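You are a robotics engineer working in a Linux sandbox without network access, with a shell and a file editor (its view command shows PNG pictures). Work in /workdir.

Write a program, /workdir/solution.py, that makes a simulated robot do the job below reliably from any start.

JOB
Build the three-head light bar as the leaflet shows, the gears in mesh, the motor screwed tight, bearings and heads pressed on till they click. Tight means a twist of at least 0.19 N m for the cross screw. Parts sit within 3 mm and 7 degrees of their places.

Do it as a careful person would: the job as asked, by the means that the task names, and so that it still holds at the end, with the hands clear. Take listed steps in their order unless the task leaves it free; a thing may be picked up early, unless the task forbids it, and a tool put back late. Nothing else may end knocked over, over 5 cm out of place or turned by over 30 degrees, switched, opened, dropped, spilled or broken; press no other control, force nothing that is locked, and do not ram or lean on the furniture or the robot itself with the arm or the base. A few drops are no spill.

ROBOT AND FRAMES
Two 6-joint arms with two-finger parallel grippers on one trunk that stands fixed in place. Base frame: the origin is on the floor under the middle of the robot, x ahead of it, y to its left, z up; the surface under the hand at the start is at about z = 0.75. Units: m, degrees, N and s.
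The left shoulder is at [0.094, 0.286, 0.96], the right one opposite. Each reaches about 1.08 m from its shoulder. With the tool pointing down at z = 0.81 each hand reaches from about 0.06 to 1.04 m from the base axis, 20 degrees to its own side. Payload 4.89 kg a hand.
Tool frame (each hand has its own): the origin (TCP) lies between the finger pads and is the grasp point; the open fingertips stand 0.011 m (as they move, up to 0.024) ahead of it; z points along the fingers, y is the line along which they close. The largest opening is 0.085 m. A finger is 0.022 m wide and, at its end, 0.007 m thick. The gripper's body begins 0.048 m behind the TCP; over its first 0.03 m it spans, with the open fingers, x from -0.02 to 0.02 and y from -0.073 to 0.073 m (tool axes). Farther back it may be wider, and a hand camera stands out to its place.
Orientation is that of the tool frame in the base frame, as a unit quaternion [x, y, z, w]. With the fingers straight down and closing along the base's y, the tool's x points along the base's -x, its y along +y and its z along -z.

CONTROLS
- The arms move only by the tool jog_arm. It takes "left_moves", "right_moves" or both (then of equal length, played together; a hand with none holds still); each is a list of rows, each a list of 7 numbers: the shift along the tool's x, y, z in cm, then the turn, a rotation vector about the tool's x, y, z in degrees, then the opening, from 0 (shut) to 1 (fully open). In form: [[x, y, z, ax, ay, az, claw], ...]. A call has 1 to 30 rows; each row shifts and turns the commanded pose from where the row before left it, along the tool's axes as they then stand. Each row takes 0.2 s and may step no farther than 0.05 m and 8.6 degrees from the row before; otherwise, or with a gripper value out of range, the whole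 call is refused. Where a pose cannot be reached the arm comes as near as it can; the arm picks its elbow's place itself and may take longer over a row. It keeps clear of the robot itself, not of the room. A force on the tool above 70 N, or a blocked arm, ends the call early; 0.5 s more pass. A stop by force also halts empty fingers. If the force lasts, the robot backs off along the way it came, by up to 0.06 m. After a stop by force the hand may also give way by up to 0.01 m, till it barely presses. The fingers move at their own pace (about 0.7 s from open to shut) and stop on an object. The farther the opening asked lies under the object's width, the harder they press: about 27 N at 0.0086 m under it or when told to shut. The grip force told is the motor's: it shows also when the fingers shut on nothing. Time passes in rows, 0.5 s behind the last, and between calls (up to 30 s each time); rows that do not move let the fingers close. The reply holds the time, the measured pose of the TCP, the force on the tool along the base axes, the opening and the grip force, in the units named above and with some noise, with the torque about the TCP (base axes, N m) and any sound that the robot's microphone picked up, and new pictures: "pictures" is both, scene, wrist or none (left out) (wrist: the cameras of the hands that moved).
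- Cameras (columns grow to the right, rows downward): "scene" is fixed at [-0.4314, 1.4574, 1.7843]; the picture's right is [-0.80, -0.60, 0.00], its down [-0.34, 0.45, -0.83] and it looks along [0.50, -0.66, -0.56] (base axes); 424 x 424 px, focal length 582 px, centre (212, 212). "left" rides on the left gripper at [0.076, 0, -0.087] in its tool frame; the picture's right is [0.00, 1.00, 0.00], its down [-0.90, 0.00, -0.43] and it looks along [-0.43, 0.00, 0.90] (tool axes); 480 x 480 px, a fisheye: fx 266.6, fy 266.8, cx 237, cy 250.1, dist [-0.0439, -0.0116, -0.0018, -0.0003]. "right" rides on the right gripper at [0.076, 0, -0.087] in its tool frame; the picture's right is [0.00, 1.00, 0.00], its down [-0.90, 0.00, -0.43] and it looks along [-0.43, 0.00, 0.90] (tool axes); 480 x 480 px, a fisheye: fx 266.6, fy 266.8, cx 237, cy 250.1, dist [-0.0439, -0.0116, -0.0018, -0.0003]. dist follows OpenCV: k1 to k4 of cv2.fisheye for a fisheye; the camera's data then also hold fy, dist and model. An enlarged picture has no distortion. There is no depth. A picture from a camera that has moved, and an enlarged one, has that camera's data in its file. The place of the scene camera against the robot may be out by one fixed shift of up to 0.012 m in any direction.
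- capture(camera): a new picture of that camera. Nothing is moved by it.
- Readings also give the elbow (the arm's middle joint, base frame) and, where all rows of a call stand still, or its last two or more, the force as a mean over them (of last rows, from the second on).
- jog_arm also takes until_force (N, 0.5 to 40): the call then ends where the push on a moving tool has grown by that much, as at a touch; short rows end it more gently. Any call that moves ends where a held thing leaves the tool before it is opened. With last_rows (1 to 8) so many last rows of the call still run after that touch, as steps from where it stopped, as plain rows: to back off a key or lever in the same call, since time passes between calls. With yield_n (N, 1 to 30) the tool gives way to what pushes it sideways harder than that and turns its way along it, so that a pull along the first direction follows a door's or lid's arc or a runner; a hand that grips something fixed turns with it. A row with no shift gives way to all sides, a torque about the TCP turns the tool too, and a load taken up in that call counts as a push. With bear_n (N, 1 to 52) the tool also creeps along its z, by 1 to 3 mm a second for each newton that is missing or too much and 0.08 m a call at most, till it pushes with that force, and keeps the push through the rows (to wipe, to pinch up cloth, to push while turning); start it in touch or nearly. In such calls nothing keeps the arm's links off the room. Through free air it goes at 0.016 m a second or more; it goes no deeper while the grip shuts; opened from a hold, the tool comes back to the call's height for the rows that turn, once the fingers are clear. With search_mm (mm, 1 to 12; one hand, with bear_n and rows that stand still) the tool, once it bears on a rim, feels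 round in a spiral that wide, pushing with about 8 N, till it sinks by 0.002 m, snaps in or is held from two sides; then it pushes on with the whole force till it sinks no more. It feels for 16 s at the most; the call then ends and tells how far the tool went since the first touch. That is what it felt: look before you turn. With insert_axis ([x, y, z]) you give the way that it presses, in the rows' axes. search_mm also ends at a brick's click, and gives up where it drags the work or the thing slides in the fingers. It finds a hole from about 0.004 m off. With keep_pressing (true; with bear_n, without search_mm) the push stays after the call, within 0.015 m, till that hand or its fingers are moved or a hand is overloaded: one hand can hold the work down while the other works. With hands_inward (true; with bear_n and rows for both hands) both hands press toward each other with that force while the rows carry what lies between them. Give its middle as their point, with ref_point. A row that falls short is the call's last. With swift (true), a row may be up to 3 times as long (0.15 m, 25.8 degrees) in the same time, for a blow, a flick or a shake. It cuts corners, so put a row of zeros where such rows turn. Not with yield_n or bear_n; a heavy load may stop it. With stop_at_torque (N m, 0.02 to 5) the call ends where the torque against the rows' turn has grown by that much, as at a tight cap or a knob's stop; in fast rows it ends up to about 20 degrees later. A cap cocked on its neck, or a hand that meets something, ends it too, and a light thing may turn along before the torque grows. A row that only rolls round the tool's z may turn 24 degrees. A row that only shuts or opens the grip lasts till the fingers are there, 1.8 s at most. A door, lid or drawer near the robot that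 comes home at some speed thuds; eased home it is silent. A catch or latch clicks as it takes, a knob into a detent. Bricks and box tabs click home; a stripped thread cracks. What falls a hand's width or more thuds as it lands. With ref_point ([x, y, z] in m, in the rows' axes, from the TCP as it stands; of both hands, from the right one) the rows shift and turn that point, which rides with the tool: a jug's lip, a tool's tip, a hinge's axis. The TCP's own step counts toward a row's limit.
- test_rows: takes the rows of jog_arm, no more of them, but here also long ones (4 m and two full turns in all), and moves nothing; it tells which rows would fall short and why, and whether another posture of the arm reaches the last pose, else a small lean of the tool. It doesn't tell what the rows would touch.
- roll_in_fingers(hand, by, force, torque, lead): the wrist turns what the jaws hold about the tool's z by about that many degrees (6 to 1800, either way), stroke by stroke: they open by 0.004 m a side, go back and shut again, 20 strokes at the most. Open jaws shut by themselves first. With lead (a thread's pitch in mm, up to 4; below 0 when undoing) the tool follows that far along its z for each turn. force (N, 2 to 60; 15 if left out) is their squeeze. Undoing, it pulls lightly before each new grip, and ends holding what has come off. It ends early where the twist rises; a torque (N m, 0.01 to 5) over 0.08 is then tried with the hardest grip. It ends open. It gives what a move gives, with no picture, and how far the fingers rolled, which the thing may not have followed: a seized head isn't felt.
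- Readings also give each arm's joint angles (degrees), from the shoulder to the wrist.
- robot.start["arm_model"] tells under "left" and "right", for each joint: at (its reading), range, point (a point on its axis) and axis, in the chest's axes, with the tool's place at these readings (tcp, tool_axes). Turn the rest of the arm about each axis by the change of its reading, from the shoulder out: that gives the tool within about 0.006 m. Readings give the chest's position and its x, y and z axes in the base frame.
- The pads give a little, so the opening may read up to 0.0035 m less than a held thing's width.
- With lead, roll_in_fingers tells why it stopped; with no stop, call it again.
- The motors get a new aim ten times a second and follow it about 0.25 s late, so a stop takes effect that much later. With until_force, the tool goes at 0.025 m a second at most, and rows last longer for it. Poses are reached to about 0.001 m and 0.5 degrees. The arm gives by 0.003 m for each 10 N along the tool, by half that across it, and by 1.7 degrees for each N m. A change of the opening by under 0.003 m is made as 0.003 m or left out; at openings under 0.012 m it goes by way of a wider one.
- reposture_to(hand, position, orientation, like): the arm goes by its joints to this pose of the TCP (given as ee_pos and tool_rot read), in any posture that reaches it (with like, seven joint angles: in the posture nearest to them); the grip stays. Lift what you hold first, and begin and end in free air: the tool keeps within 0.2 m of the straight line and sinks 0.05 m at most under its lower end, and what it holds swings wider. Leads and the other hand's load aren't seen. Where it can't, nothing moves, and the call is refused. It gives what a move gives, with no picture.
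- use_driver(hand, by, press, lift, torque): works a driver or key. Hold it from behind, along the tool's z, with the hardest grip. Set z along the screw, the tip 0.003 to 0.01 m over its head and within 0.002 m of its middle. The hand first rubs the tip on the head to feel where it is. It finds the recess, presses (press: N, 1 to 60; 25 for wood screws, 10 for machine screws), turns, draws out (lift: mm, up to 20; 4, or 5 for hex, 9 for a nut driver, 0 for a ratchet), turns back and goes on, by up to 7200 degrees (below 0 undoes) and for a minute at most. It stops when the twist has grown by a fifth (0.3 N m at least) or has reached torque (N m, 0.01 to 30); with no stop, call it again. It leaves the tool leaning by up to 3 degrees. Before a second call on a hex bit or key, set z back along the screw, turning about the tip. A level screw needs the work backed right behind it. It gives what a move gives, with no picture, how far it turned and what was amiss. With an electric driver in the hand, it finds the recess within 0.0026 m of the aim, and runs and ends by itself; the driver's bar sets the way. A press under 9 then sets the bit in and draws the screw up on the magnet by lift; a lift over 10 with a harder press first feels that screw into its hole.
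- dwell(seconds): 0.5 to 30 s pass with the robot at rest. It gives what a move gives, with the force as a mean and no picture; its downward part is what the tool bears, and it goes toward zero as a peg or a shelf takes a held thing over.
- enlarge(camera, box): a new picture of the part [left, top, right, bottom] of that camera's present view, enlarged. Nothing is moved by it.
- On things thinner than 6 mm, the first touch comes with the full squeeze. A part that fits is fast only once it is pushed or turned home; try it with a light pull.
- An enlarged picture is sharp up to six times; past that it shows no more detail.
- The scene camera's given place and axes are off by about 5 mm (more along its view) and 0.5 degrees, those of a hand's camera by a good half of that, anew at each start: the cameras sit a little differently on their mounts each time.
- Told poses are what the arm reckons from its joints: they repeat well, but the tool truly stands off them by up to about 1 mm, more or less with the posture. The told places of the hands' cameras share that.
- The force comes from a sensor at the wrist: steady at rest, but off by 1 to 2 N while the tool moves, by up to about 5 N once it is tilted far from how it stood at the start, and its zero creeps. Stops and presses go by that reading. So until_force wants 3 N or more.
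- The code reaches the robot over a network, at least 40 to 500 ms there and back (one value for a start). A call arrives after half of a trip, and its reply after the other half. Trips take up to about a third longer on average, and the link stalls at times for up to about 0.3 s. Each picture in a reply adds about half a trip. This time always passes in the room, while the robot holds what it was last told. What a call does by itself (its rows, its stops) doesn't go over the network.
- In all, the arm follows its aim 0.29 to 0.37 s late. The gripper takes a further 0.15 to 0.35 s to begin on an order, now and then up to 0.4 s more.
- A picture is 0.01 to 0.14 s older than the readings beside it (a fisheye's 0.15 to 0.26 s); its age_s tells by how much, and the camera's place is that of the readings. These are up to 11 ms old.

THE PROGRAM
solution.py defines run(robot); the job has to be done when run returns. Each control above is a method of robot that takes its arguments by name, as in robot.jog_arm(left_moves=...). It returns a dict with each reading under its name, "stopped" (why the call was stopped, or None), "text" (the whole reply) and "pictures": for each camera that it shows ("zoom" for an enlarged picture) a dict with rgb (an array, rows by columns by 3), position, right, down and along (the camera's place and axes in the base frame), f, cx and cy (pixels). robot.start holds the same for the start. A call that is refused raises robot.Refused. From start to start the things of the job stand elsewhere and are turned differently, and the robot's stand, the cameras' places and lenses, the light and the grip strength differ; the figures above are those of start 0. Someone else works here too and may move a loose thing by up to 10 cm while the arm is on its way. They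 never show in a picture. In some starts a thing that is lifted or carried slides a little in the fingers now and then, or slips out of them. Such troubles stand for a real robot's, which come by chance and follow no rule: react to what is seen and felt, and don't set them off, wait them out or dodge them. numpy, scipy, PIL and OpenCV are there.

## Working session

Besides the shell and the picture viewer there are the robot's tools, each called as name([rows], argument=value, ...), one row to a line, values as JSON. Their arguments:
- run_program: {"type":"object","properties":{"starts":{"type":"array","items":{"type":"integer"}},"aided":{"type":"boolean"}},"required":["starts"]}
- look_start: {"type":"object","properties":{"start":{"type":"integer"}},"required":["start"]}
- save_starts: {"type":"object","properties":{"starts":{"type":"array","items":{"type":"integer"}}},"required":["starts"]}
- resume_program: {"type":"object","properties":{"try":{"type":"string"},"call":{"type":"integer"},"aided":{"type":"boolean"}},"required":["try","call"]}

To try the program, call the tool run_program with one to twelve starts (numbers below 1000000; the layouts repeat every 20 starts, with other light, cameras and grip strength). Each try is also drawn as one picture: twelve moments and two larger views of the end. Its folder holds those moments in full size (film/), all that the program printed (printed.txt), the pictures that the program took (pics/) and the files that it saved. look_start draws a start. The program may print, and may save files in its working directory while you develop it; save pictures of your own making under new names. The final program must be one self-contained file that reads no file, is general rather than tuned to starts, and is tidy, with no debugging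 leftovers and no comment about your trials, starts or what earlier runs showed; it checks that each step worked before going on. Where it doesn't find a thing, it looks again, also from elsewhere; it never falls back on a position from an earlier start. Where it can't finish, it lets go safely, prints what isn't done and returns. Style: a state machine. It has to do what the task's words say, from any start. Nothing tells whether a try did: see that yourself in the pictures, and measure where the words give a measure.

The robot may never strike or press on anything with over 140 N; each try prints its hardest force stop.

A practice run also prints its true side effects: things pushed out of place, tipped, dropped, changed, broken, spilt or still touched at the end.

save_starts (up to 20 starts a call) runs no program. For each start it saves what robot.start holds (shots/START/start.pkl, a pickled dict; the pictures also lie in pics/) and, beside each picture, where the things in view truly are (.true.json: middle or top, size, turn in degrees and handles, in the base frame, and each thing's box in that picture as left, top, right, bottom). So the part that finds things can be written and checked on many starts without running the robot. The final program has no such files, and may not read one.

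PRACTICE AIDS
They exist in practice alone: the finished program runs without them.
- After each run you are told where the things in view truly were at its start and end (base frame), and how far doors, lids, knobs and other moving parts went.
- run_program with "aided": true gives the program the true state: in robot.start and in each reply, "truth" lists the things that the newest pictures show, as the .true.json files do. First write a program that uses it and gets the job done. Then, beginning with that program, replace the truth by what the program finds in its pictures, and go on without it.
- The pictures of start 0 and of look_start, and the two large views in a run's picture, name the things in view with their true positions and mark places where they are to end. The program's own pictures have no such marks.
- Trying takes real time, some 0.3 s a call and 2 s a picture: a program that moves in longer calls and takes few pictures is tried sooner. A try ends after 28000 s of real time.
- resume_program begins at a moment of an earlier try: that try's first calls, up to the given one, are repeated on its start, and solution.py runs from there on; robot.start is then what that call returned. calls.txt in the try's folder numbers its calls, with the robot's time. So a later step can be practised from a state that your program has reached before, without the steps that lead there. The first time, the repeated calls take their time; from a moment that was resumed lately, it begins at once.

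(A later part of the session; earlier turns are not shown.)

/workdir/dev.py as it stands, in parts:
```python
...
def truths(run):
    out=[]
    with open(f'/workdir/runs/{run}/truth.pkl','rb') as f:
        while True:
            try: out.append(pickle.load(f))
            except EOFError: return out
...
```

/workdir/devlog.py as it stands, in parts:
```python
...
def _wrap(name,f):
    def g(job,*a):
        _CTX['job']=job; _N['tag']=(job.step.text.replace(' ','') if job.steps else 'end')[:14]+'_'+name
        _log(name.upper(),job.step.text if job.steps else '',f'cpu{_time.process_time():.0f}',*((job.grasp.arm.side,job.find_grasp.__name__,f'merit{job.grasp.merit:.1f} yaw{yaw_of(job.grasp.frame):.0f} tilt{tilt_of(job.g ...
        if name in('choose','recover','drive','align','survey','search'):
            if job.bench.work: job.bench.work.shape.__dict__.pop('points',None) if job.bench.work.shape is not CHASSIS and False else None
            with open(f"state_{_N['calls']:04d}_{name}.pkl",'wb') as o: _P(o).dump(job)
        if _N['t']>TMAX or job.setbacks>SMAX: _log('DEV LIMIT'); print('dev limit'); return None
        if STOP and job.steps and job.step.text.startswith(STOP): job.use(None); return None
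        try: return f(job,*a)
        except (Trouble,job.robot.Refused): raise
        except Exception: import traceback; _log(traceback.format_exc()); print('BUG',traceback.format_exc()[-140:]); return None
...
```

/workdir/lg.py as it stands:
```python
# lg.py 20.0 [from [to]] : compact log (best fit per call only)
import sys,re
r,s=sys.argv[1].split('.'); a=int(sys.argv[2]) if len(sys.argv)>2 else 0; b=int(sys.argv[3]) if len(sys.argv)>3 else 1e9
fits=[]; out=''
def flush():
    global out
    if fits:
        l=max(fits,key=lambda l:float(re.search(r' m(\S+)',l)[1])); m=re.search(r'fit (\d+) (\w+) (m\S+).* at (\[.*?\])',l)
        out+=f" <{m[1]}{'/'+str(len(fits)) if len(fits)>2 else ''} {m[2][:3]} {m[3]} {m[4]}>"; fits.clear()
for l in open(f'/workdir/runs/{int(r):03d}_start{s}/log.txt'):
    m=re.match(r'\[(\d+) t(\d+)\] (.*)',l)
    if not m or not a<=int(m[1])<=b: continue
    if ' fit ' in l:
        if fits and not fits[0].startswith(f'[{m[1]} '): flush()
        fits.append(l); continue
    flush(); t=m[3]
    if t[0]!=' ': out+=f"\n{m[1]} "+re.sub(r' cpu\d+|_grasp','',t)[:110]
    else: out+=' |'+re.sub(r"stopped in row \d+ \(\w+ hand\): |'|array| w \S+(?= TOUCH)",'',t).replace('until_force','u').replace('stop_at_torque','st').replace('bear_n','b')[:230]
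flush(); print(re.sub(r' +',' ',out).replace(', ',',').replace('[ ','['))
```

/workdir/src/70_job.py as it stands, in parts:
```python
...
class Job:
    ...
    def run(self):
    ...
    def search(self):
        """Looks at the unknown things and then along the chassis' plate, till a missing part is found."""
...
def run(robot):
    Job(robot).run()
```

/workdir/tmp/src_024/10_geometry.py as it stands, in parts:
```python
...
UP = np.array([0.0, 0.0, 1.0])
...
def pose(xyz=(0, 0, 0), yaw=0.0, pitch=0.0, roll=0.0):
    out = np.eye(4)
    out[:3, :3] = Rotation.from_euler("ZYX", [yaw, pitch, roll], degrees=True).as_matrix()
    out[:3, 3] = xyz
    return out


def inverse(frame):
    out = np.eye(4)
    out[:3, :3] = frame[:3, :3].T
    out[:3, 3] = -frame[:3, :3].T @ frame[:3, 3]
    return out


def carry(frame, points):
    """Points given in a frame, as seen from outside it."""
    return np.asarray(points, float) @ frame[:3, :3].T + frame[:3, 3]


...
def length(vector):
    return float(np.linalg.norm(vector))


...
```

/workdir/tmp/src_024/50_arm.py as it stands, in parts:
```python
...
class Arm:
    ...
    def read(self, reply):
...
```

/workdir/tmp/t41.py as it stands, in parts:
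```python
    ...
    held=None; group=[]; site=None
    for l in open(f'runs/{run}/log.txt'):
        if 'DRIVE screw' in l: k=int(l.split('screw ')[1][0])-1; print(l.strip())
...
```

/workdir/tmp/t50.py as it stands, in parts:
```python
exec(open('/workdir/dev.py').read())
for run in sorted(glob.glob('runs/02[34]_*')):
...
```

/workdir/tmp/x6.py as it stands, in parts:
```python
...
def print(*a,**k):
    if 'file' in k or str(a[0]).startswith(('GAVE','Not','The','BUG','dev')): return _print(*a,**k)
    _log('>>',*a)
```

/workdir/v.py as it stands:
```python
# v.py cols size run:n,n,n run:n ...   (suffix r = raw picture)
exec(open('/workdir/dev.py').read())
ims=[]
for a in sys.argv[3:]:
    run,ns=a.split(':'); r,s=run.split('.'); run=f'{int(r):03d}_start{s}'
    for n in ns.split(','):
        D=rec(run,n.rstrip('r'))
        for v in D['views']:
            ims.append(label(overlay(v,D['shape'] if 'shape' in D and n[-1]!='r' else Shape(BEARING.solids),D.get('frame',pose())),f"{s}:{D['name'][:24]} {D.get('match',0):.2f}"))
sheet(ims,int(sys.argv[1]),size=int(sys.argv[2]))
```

```bash
cd /workdir; cat > dr.py <<'E'
# dr.py run.start... : one line per dropped part: where it landed (chassis frame) and the states that followed
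exec(open('/workdir/dev.py').read())
import re
for a in sys.argv[1:]:
    r,s=a.split('.'); run=f'{int(r):03d}_start{s}'; T=truths(run); lines=open(f'runs/{run}/log.txt').read().split('\n'); cur=None; step=''; print('==',run)
    C=T[0][3][0]; W=pose((*C['centre'][:2],.75),C['yaw'])
    for l in lines:
        m=re.match(r'\[(\d+) t(\d+)\] ([A-Z_]+) (.*?) cpu\d+ ?(.*)',l)
        if m: step=m[4]
        if ': DROP' in l and cur is None or ('held thing left' in l and '>>' in l and cur is None):
            c=int(re.match(r'\[(\d+)',l)[1]); A=[x for x in T if x[0]<=c-3][-1][3]; B=[x for x in T if x[0]>=c+20][0][3]
            mv=[y for x,y in zip(A,B) if x['name']==y['name'] and length(np.subtract(x['centre'],y['centre']))>.003]
            cur=[f'{c} {step}:',*(f"{y['name'][-7:]}{(carry(inverse(W),y['centre'])*1000).round().astype(int)} tilt{y['tilt']}" for y in mv),'|']; last=None
        elif cur is not None:
            if m and m[3] not in('CHOOSE','RECOVER','ALIGN','SEAT','PRESS','CHECK'): cur.append(m[3][:4].lower()+(':'+m[5].split()[1][:3] if m[3]=='FETCH' else '')); last=[m[3],-1,len(cur)]
            elif (f:=re.search(r'fit (\d+) \w+ m([\d.]+)',l)) and last and last[0] in('SEARCH','INSPECT','FETCH') and len(cur)==last[2] and float(f[2])>last[1] and 'CHASSIS' not in l and 'work' not in l:
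                cur[-1]=cur[-1].split('<')[0]+f'<{f[1]} {f[2][1:]}>'; last[1]=float(f[2])
            elif m: last=None
            if '>> done' in l or 'GAVE UP' in l or 'dev limit' in l: print(*cur,'OK' if '>> done' in l else 'FAIL'); cur=None
            elif '>>' in l and 'DROP' not in l: cur.append('!'+' '.join(l.split(': ')[-1].split()[-3:])[:18]+'!')
E
python3 dr.py 27.45 27.46 27.47 27.48 | sed 's/  */ /g' | cut -c1-420
```

```text
== 027_start45
68 bearing 1: bearing[-123 65 6] tilt0 | surv insp<007 .13> fetc:fin<008 .99> OK
152 bearing 2: | surv insp<015 .15> fetc:fin<016 .99> OK
229 bearing 3: bearing[107 16 42] tilt165 | surv insp<023 .21> sear<028 .81> fetc:tip !it fell short! surv sear<036 .80> fetc:tip !it fell short! surv sear<042 .83> fetc:tip !it fell short! surv sear<049 .81> fetc:tip !it fell short! FAIL
481 spindle 1: spindle[-128 0 67] tilt20 | surv insp<054 .06> sear<056 .96> fetc:fin<065 .95> OK
584 idler 1: er gear[-118 -67 26] tilt58 | surv sear<087 .85> fetc:shi<088 .00> set_ fetc:tip<089 .14> sear !finds no way! surv fetc:fin<091 .98> OK
710 idler 2: er gear[ 10 -91 25] tilt90 d block[ 38 -118 18] tilt0 | surv insp<098 .05> sear<109 .17> !is in sight! surv sear<145 .18> !is in sight! surv sear<193 .16> !is in sight! surv sear<255 .18> !is in sight! FAIL
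1045 sleeve 1: sleeve[-249 -122 8] tilt90 | surv insp<281 .17> sear<283 .94> fetc:shi<288 .96> set_ fetc:tip<289 .88> set_ fetc:fin<290 .99> OK
1152 sleeve 2: sleeve[ 49 -93 8] tilt90 | surv sear<299 .89> fetc:shi<303 .97> !beside the sleeve! surv sear<307 .60> fetc:shi<311 .97> set_ fetc:tip<312 .98> set_ fetc:fin<313 .99> OK
1307 motor 1: e motor[-207 -49 22] tilt0 | surv insp<320 .19> fetc:fin<321 .67> OK
1384 screw 1: | surv insp<328 .38> sear<330 .72> fetc:shi<336 .68> !missed the screw! surv insp<338 .35> sear<345 .77> fetc:shi<346 .78> !missed the screw! surv insp<348 .41> sear<350 .73> fetc:shi<356 .68> set_ fetc:tip<357 .69> set_ fetc:fin<358 .76> OK
1612 screw 2: | surv insp<365 .21> sear<372 .57> fetc:shi<373 .59> set_ fetc:tip<374 .79> set_ fetc:fin<375 .76> OK
1743 head 2: | surv sear<388 .56> fetc:shi<394 .77> set_ fetc:shi<395 .56> set_ fetc:tip<396 .79> set_ fetc:fin<397 .91> OK
1863 end block 1: d block[-118 147 10] tilt90 | surv fetc:fin<404 .97> OK
== 027_start46
66 bearing 1: | surv fetc:fin<007 .99> OK
140 bearing 2: bearing[-239 -85 6] tilt0 | surv fetc:fin<014 .98> OK
218 bearing 3: bearing[-17 -32 39] tilt0 | surv sear<027 .87> fetc:fin<033 .89> OK
309 spindle 1: spindle[-180 135 35] tilt23 | surv fetc:fin<040 .86> OK
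428 spindle 2: spindle[-40 46 68] tilt0 | surv insp<060 .08> sear<061 .86> fetc:fin<071 .93> OK
532 idler 1: er gear[-145 -105 10] tilt0 | surv fetc:fin<083 .99> OK
602 idler 2: er gear[ -30 -105 14] tilt142 | surv insp<090 .07> fetc:fin<091 .15> sear<097 .72> fetc:shi<103 .98> !missed the idler! surv sear<106 .18> !is in sight! surv sear<152 .15> !is in sight! FAIL
856 sleeve 1: sleeve[-36 -62 13] tilt0 | surv insp<197 .16> fetc:fin<198 .99> OK
990 sleeve 2: sleeve[-131 -85 13] tilt0 | surv insp<209 .17> fetc:fin<210 .98> OK
1065 motor 1: e motor[-240 -25 22] tilt0 | surv fetc:fin<217 .73> OK
1135 screw 1: | surv fetc:fin<224 .74> OK
1264 screw 2: | surv fetc:fin<241 .77> OK
1404 end block 1: d block[-29 151 10] tilt90 | surv sear<271 .76> fetc:tip<280 .55> set_ fetc:tip<281 .98> set_ !the measured one! surv fetc:fin<283 .82> OK
1544 end block 2: d block[251 39 18] tilt180 | surv insp<290 .21> fetc:fin<291 .69> fetc:tip<292 .97> set_ fetc:tip<293 .57> set_ fetc:fin<294 .97> OK
== 027_start47
66 bearing 1: bearing[216 -19 6] tilt180 | surv fetc:fin<007 .99> OK
141 bearing 2: bearing[18 -1 40] tilt0 | surv insp<014 .72> fetc:fin<015 .94> OK
222 bearing 3: bearing[211 -18 6] tilt180 | surv insp<022 .10> fetc:fin<023 .97> OK
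302 spindle 1: spindle[-39 -98 21] tilt114 | surv insp<030 .05> sear<036 .68> fetc:tip<041 .47> set_ fetc:fin<042 .92> OK
398 spindle 2: spindle[ 46 -104 21] tilt114 | surv insp<049 .05> sear<056 .73> fetc:tip<060 .66> set_ fetc:fin<061 .41> OK
490 spindle 3: spindle[219 7 34] tilt20 | surv insp<068 .06> fetc:fin<069 .17> sear<071 .84> fetc:fin<080 .68> OK
573 idler 1: er gear[ 1 102 12] tilt166 | surv insp<087 .06> fetc:fin<088 .29> sear<098 .93> fetc:tip<100 .98> set_ fetc:tip<101 .70> set_ fetc:tip<102 .19> sear<113 .96> fetc:fin<114 .98> OK
736 idler 2: er gear[ 58 -105 10] tilt0 | surv insp<123 .06> fetc:fin<124 .98> OK
812 sleeve 1: sleeve[27 81 13] tilt0 | surv fetc:fin<131 .99> OK
877 sleeve 2: sleeve[-105 43 46] tilt0 | surv insp<138 .15> sear<142 .16> !is in sight! surv sear<162 .15> !is in sight! surv sear<179 .18> !is in sight! surv sear<201 .14> !is in sight! FAIL
1206 head 2: d block[-278 -28 10] tilt90 am head[-295 -99 30] tilt141 | surv sear<223 .15> fetc:fin<250 .87> OK
1686 end block 1: d block[-293 -33 18] tilt0 | surv fetc:fin<421 .81> OK
1760 end block 2: d block[215 -30 14] tilt96 | surv insp<428 .17> sear<445 .41> !is in sight! surv sear<531 .26> !is in sight! surv sear<617 .32> !is in sight! surv sear<703 .35> !is in sight! FAIL
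== 027_start48
68 bearing 1: bearing[ 9 80 6] tilt0 | surv insp<007 .12> fetc:fin<008 .91> OK
146 bearing 2: bearing[13 41 39] tilt0 | surv insp<015 .06> sear<016 .89> fetc:fin<022 .92> OK
230 bearing 3: bearing[107 29 39] tilt180 | surv insp<029 .14> sear<035 .91> fetc:fin<036 .89> OK
315 spindle 1: spindle[-161 116 21] tilt114 | surv insp<043 .06> sear<050 .71> fetc:tip<054 .89> set_ fetc:fin<055 .89> OK
430 spindle 3: spindle[-299 41 21] tilt114 | surv sear<072 .68> fetc:tip<077 .62> set_ fetc:fin<078 .88> OK
517 idler 1: er gear[-143 10 43] tilt0 | surv insp<085 .06> sear<097 .93> fetc:fin<108 .88> OK
606 idler 2: er gear[-50 -80 10] tilt0 | surv insp<115 .04> fetc:fin<116 .89> OK
683 sleeve 1: sleeve[-210 44 8] tilt90 | surv sear<124 .72> fetc:tip<129 .88> set_ fetc:fin<130 .99> OK
766 sleeve 2: sleeve[-76 -17 66] tilt0 | surv insp<137 .16> sear<142 .11> !is in sight! surv sear<160 .13> !is in sight! surv sear<178 .26> !is in sight! surv sear<200 .27> !is in sight! FAIL
1112 head 3: am head[230 -39 20] tilt0 | surv insp<226 .06> fetc:fin<227 .87> OK
1197 end block 1: d block[-162 -131 10] tilt90 | surv insp<234 .19> sear<243 .97> fetc:tip<252 .50> set_ fetc:tip<253 .98> set_ fetc:fin<254 .97> fetc:tip<255 .98> set_ fetc:tip<256 .54> set_ fetc:fin<257 .97> OK
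1334 end block 2: d block[197 36 18] tilt0 | surv insp<264 .18> fetc:pas<265 .53> set_ fetc:fin<266 .97> OK
```

```bash
cd /workdir; grep -m3 -B1 "it fell short" runs/027_start45/log.txt | cut -c1-420; python3 lg.py 27.45 | grep -m1 "FETCH bearing 3.*tipp" | cut -c1-100;  python3 lg.py 27.45 | sed -n '/FETCH screw 1.*shift/p' | cut -c1-200; python3 lg.py 27.45 | tail -22 | grep -v "CHOOSE\|RECOVER" | cut -c1-230; python3 lg.py 27.47 | grep -A30 -m1 "CHOOSE head 3" | grep -v "CHOOSE\|RECOVER" | cut -c1-260
```

```text
[285 t685]     {} [448.9 -13.7 854.5] F [-0.6, 0.2, 1.1] w 0.0559 left hand out of reach, approached as far as the arm can: row 28 (row 28: the arm would meet the robot's body; short by 0.026 m and 7.0 degrees)
[285 t685] >> fetch: the left arm stopped: it fell short
--
[333 t814]     {} [455.8 -22.3 856.7] F [0.0, 0.8, 1.4] w 0.0559 left hand out of reach, approached as far as the arm can: row 28 (row 28: the arm would meet the robot's body; short by 0.018 m and 5.0 degrees)
[333 t814] >> fetch: the left arm stopped: it fell short
--
[381 t942]     {} [448.5 -14.7 859.2] F [-0.9, -0.3, 0.6] w 0.0559 left hand out of reach, approached as far as the arm can: row 28 (row 28: the arm would meet the robot's body; short by 0.026 m and 7.0 degrees)
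[381 t942] >> fetch: the left arm stopped: it fell short
282 FETCH bearing 3 left tipping merit-7.6 yaw-150 tilt65 | {} [448.9 -13.7 854.5] F [-0.6,0.2,1.1] 
1437 FETCH screw 1 left shifting merit4.9 yaw157 tilt0 <336 SCR m0.68 [416.7 274.7 752.9]> | {u: 6} [403.8 264.6 783.8] F [-1.3,-0.8,1.3] w 0.0163
1496 FETCH screw 1 left shifting merit4.2 yaw158 tilt0 <346 SCR m0.78 [417.4 277. 752.8]> | {u: 6} [404.8 264.9 784.7] F [-1.4,-0.4,1.3] w 0.0137
1554 FETCH screw 1 left shifting merit4.2 yaw157 tilt0 <356 SCR m0.68 [418.3 279.3 752.2]> | {u: 6} [408.4 274.1 775.2] F [-1.8,-1.4,0.7] w 0.03
1927 CHECK end block 1 <408 BLO m0.97 [477.8 269.8 758.2]>
1928 >> done: end block 1 
1928 >> choose: the hands cannot get at the end block
1929 SURVEY end block 2 | bench 409 9 + 13 clutter [4005,3460] [(29,([396.,87.])),(55,([628.,233.]))]
1967 >> choose: the hands cannot get at the end block
1968 SURVEY end block 2 | bench 410 10 + 13 clutter [4004,3466] [(28,([396.,86.])),(4,([650.,196.])),(5,([663.,192.]))]
2005 FETCH end block 2 left final merit5.1 yaw-17 tilt15 <411 BLO m0.46 [634. 224.1 750. ]> | {u: 6} [671.7 211.9 795.7] F [-2.8,-0.7,2.6] w 0.0319 TOUCH
2009 >> fetch: the fingers met something beside the end block
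2010 SURVEY end block 2 | bench 412 9 + 13 clutter [4274,4000] [(29,([396.,87.])),(55,([629.,233.]))]
2047 >> choose: the hands cannot get at the end block
2048 SURVEY end block 2
2048 DEV LIMIT
2048 >> dev limit
2048 >> Not done: end block 2
1304 SEARCH head 3 <261/7 HEA m0.16 [598. 23.6 772.9]> <264/7 HEA m0.01 [544.1 407.8 805.9]> <272/7 HEA m0.02 [520.4 336.6 805.9]> <276/7 HEA m0.07 [523.5 217.1 782.9]>
1331 >> choose: no head is in sight
1332 SURVEY head 3 | bench 283 9 + 11 clutter [4139,3084] [(83,([570.,20.]))]
1370 SEARCH head 3 <285/7 HEA m0.17 [598.7 24.3 772.9]> <291/7 HEA m0.00 [540.3 424.5 782.9]> <298/7 HEA m0.01 [528.7 320.5 782.9]> <305/7 HEA m0.11 [523.7 216.9 782.9]>
1399 >> choose: no head is in sight
1400 SURVEY head 3 | bench 312 9 + 11 clutter [4236,3371] [(82,([568.,20.]))]
1438 SEARCH head 3 <316/7 HEA m0.17 [597.6 24. 773.2]> <324/7 HEA m0.02 [517. 423.3 805.9]> <332/7 HEA m0.12 [532.1 321.7 822.9]> <339/7 HEA m0.13 [523. 220.2 822.9]>
1467 >> choose: no head is in sight
1468 SURVEY head 3 | bench 341 9 + 11 clutter [4356,3859] [(82,([569.,21.]))]
1506 SEARCH head 3 <343/7 HEA m0.16 [598.1 24.5 773. ]> <349/7 HEA m0.00 [534.5 427.5 782.9]> <361/7 HEA m0.10 [531.2 320.4 822.9]> <368/7 HEA m0.10 [522.9 220.1 822.9]>
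1535 >> choose: no head is in sight
1536 SURVEY head 3 | bench 370 9 + 11 clutter [4126,3011] [(82,([569.,21.]))]
1574 SEARCH head 3 <372/7 HEA m0.15 [598. 23.8 773.1]> <378/7 HEA m0.00 [535.5 428.5 782.9]> <390/7 HEA m0.09 [531.7 320. 822.9]> <392/7 HEA m0.05 [523.1 216.6 782.9]>
1603 >> choose: no head is in sight
1603 >> GAVE UP head 3
1604 SURVEY end block 1 | bench 399 9 + 11 clutter [4340,3469] [(82,([569.,21.]))]
```

```bash
cd /workdir && python3 v.py 6 320 27.45:28,109,330 27.46:97,106 27.47:223,445 23.32:24
```

```text
(no output)
```

View /workdir/tmp/a.png

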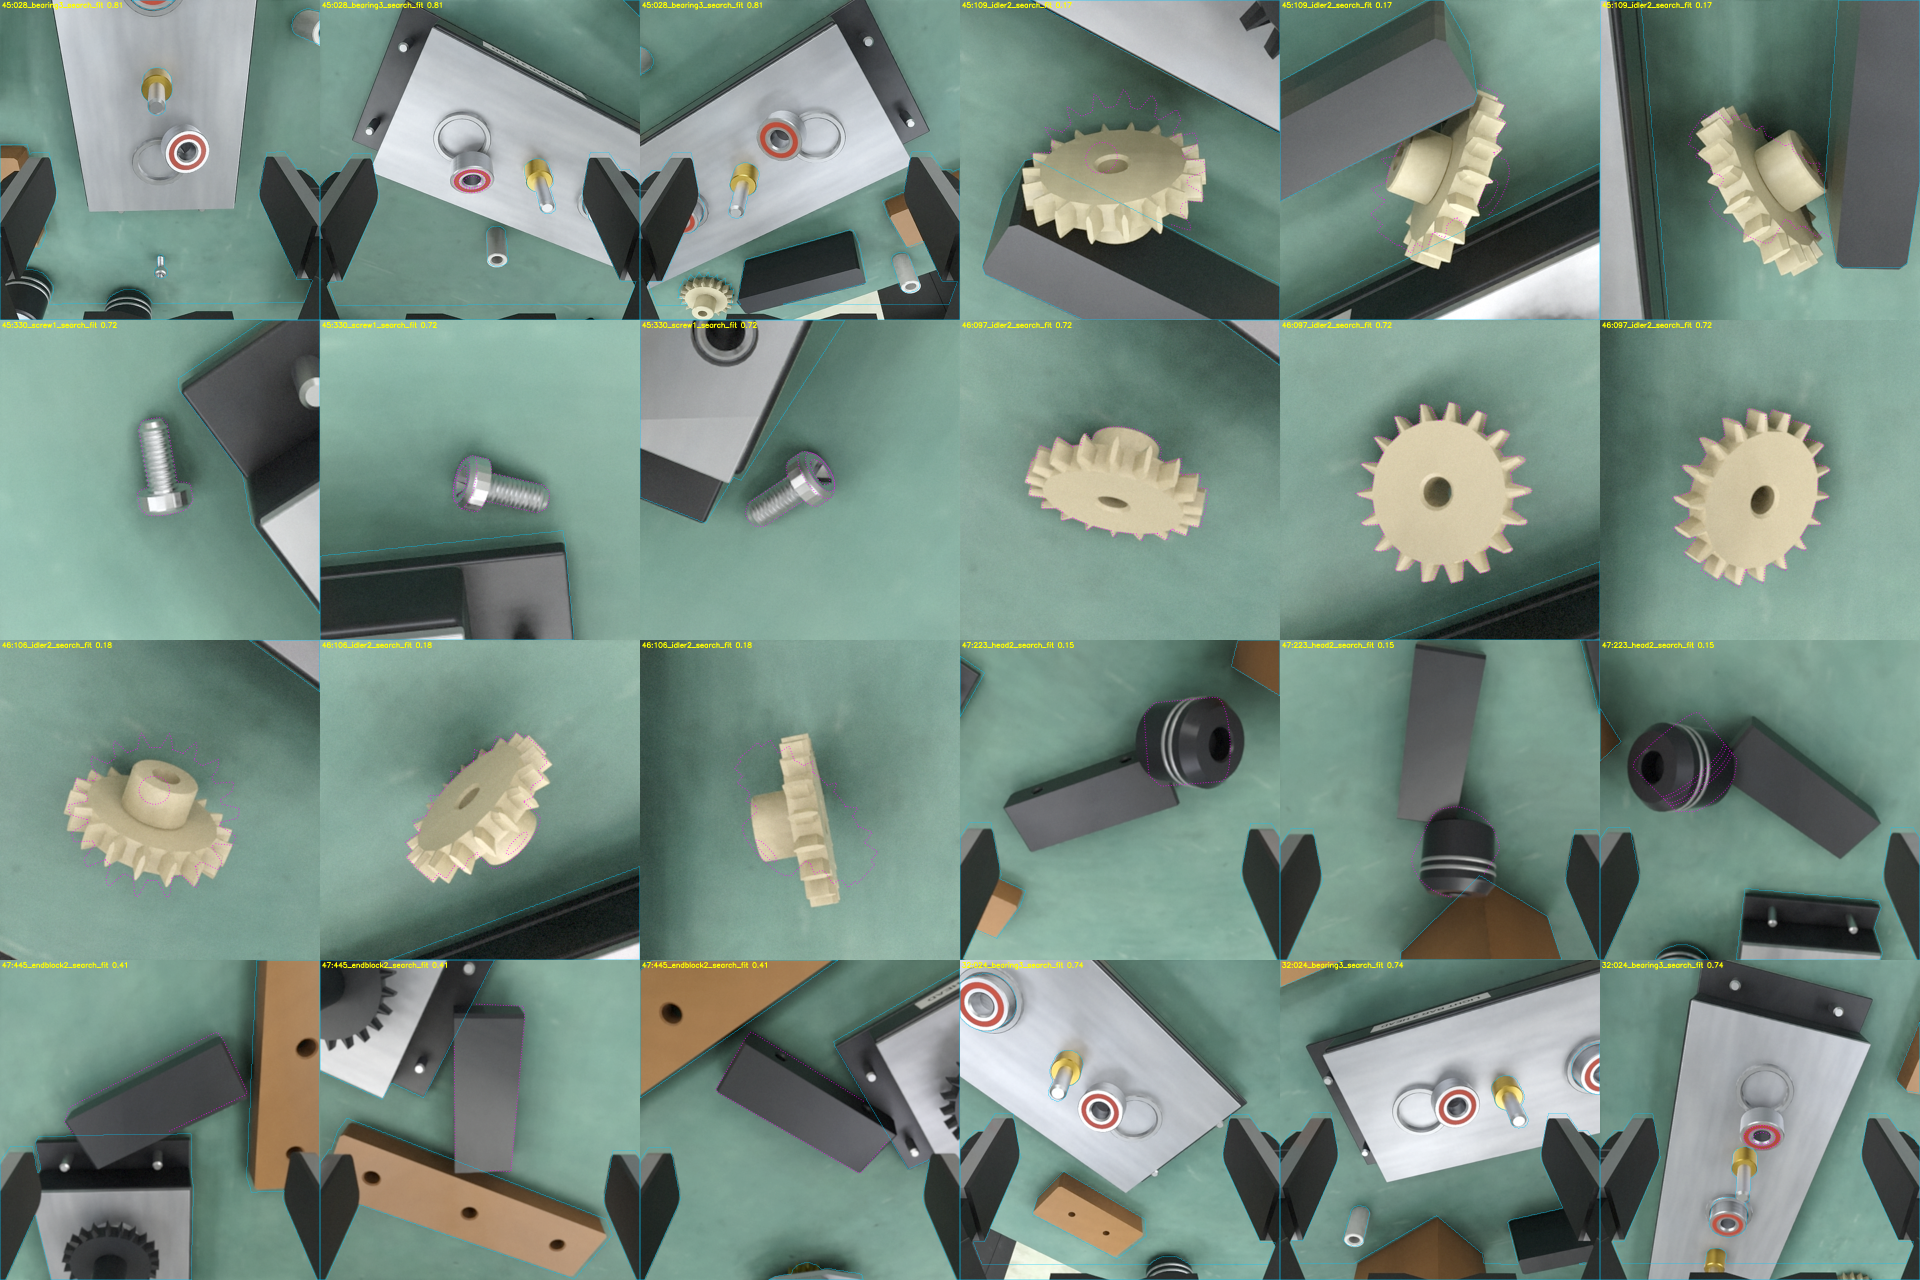

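```bash
cd /workdir && wc -l src/* && cat build.sh
```

```text
  159 src/10_geometry.py
  153 src/20_shapes.py
  176 src/30_fit.py
  310 src/40_survey.py
  213 src/50_arm.py
  308 src/60_plan.py
  623 src/70_job.py
 1942 total
#!/bin/bash
# build.sh final | dev ['python lines'] | resume statefile ['python lines']
cd /workdir
cat src/[1-8]*.py > solution.py
[ "$1" = final ] && exit
cat devlog.py >> solution.py
if [ "$1" = resume ]; then python3 - "$2" >> solution.py <<'PY'
import sys,zlib,base64,os
f=sys.argv[1]; _,n,name=os.path.basename(f)[:-4].split('_',2)
print('RESUME=',(int(n),name,base64.b64encode(zlib.compress(open(f,'rb').read(),9)).decode()))
PY
shift; fi
echo "$2" >> solution.py; python3 -m py_compile solution.py; wc -c solution.py
```

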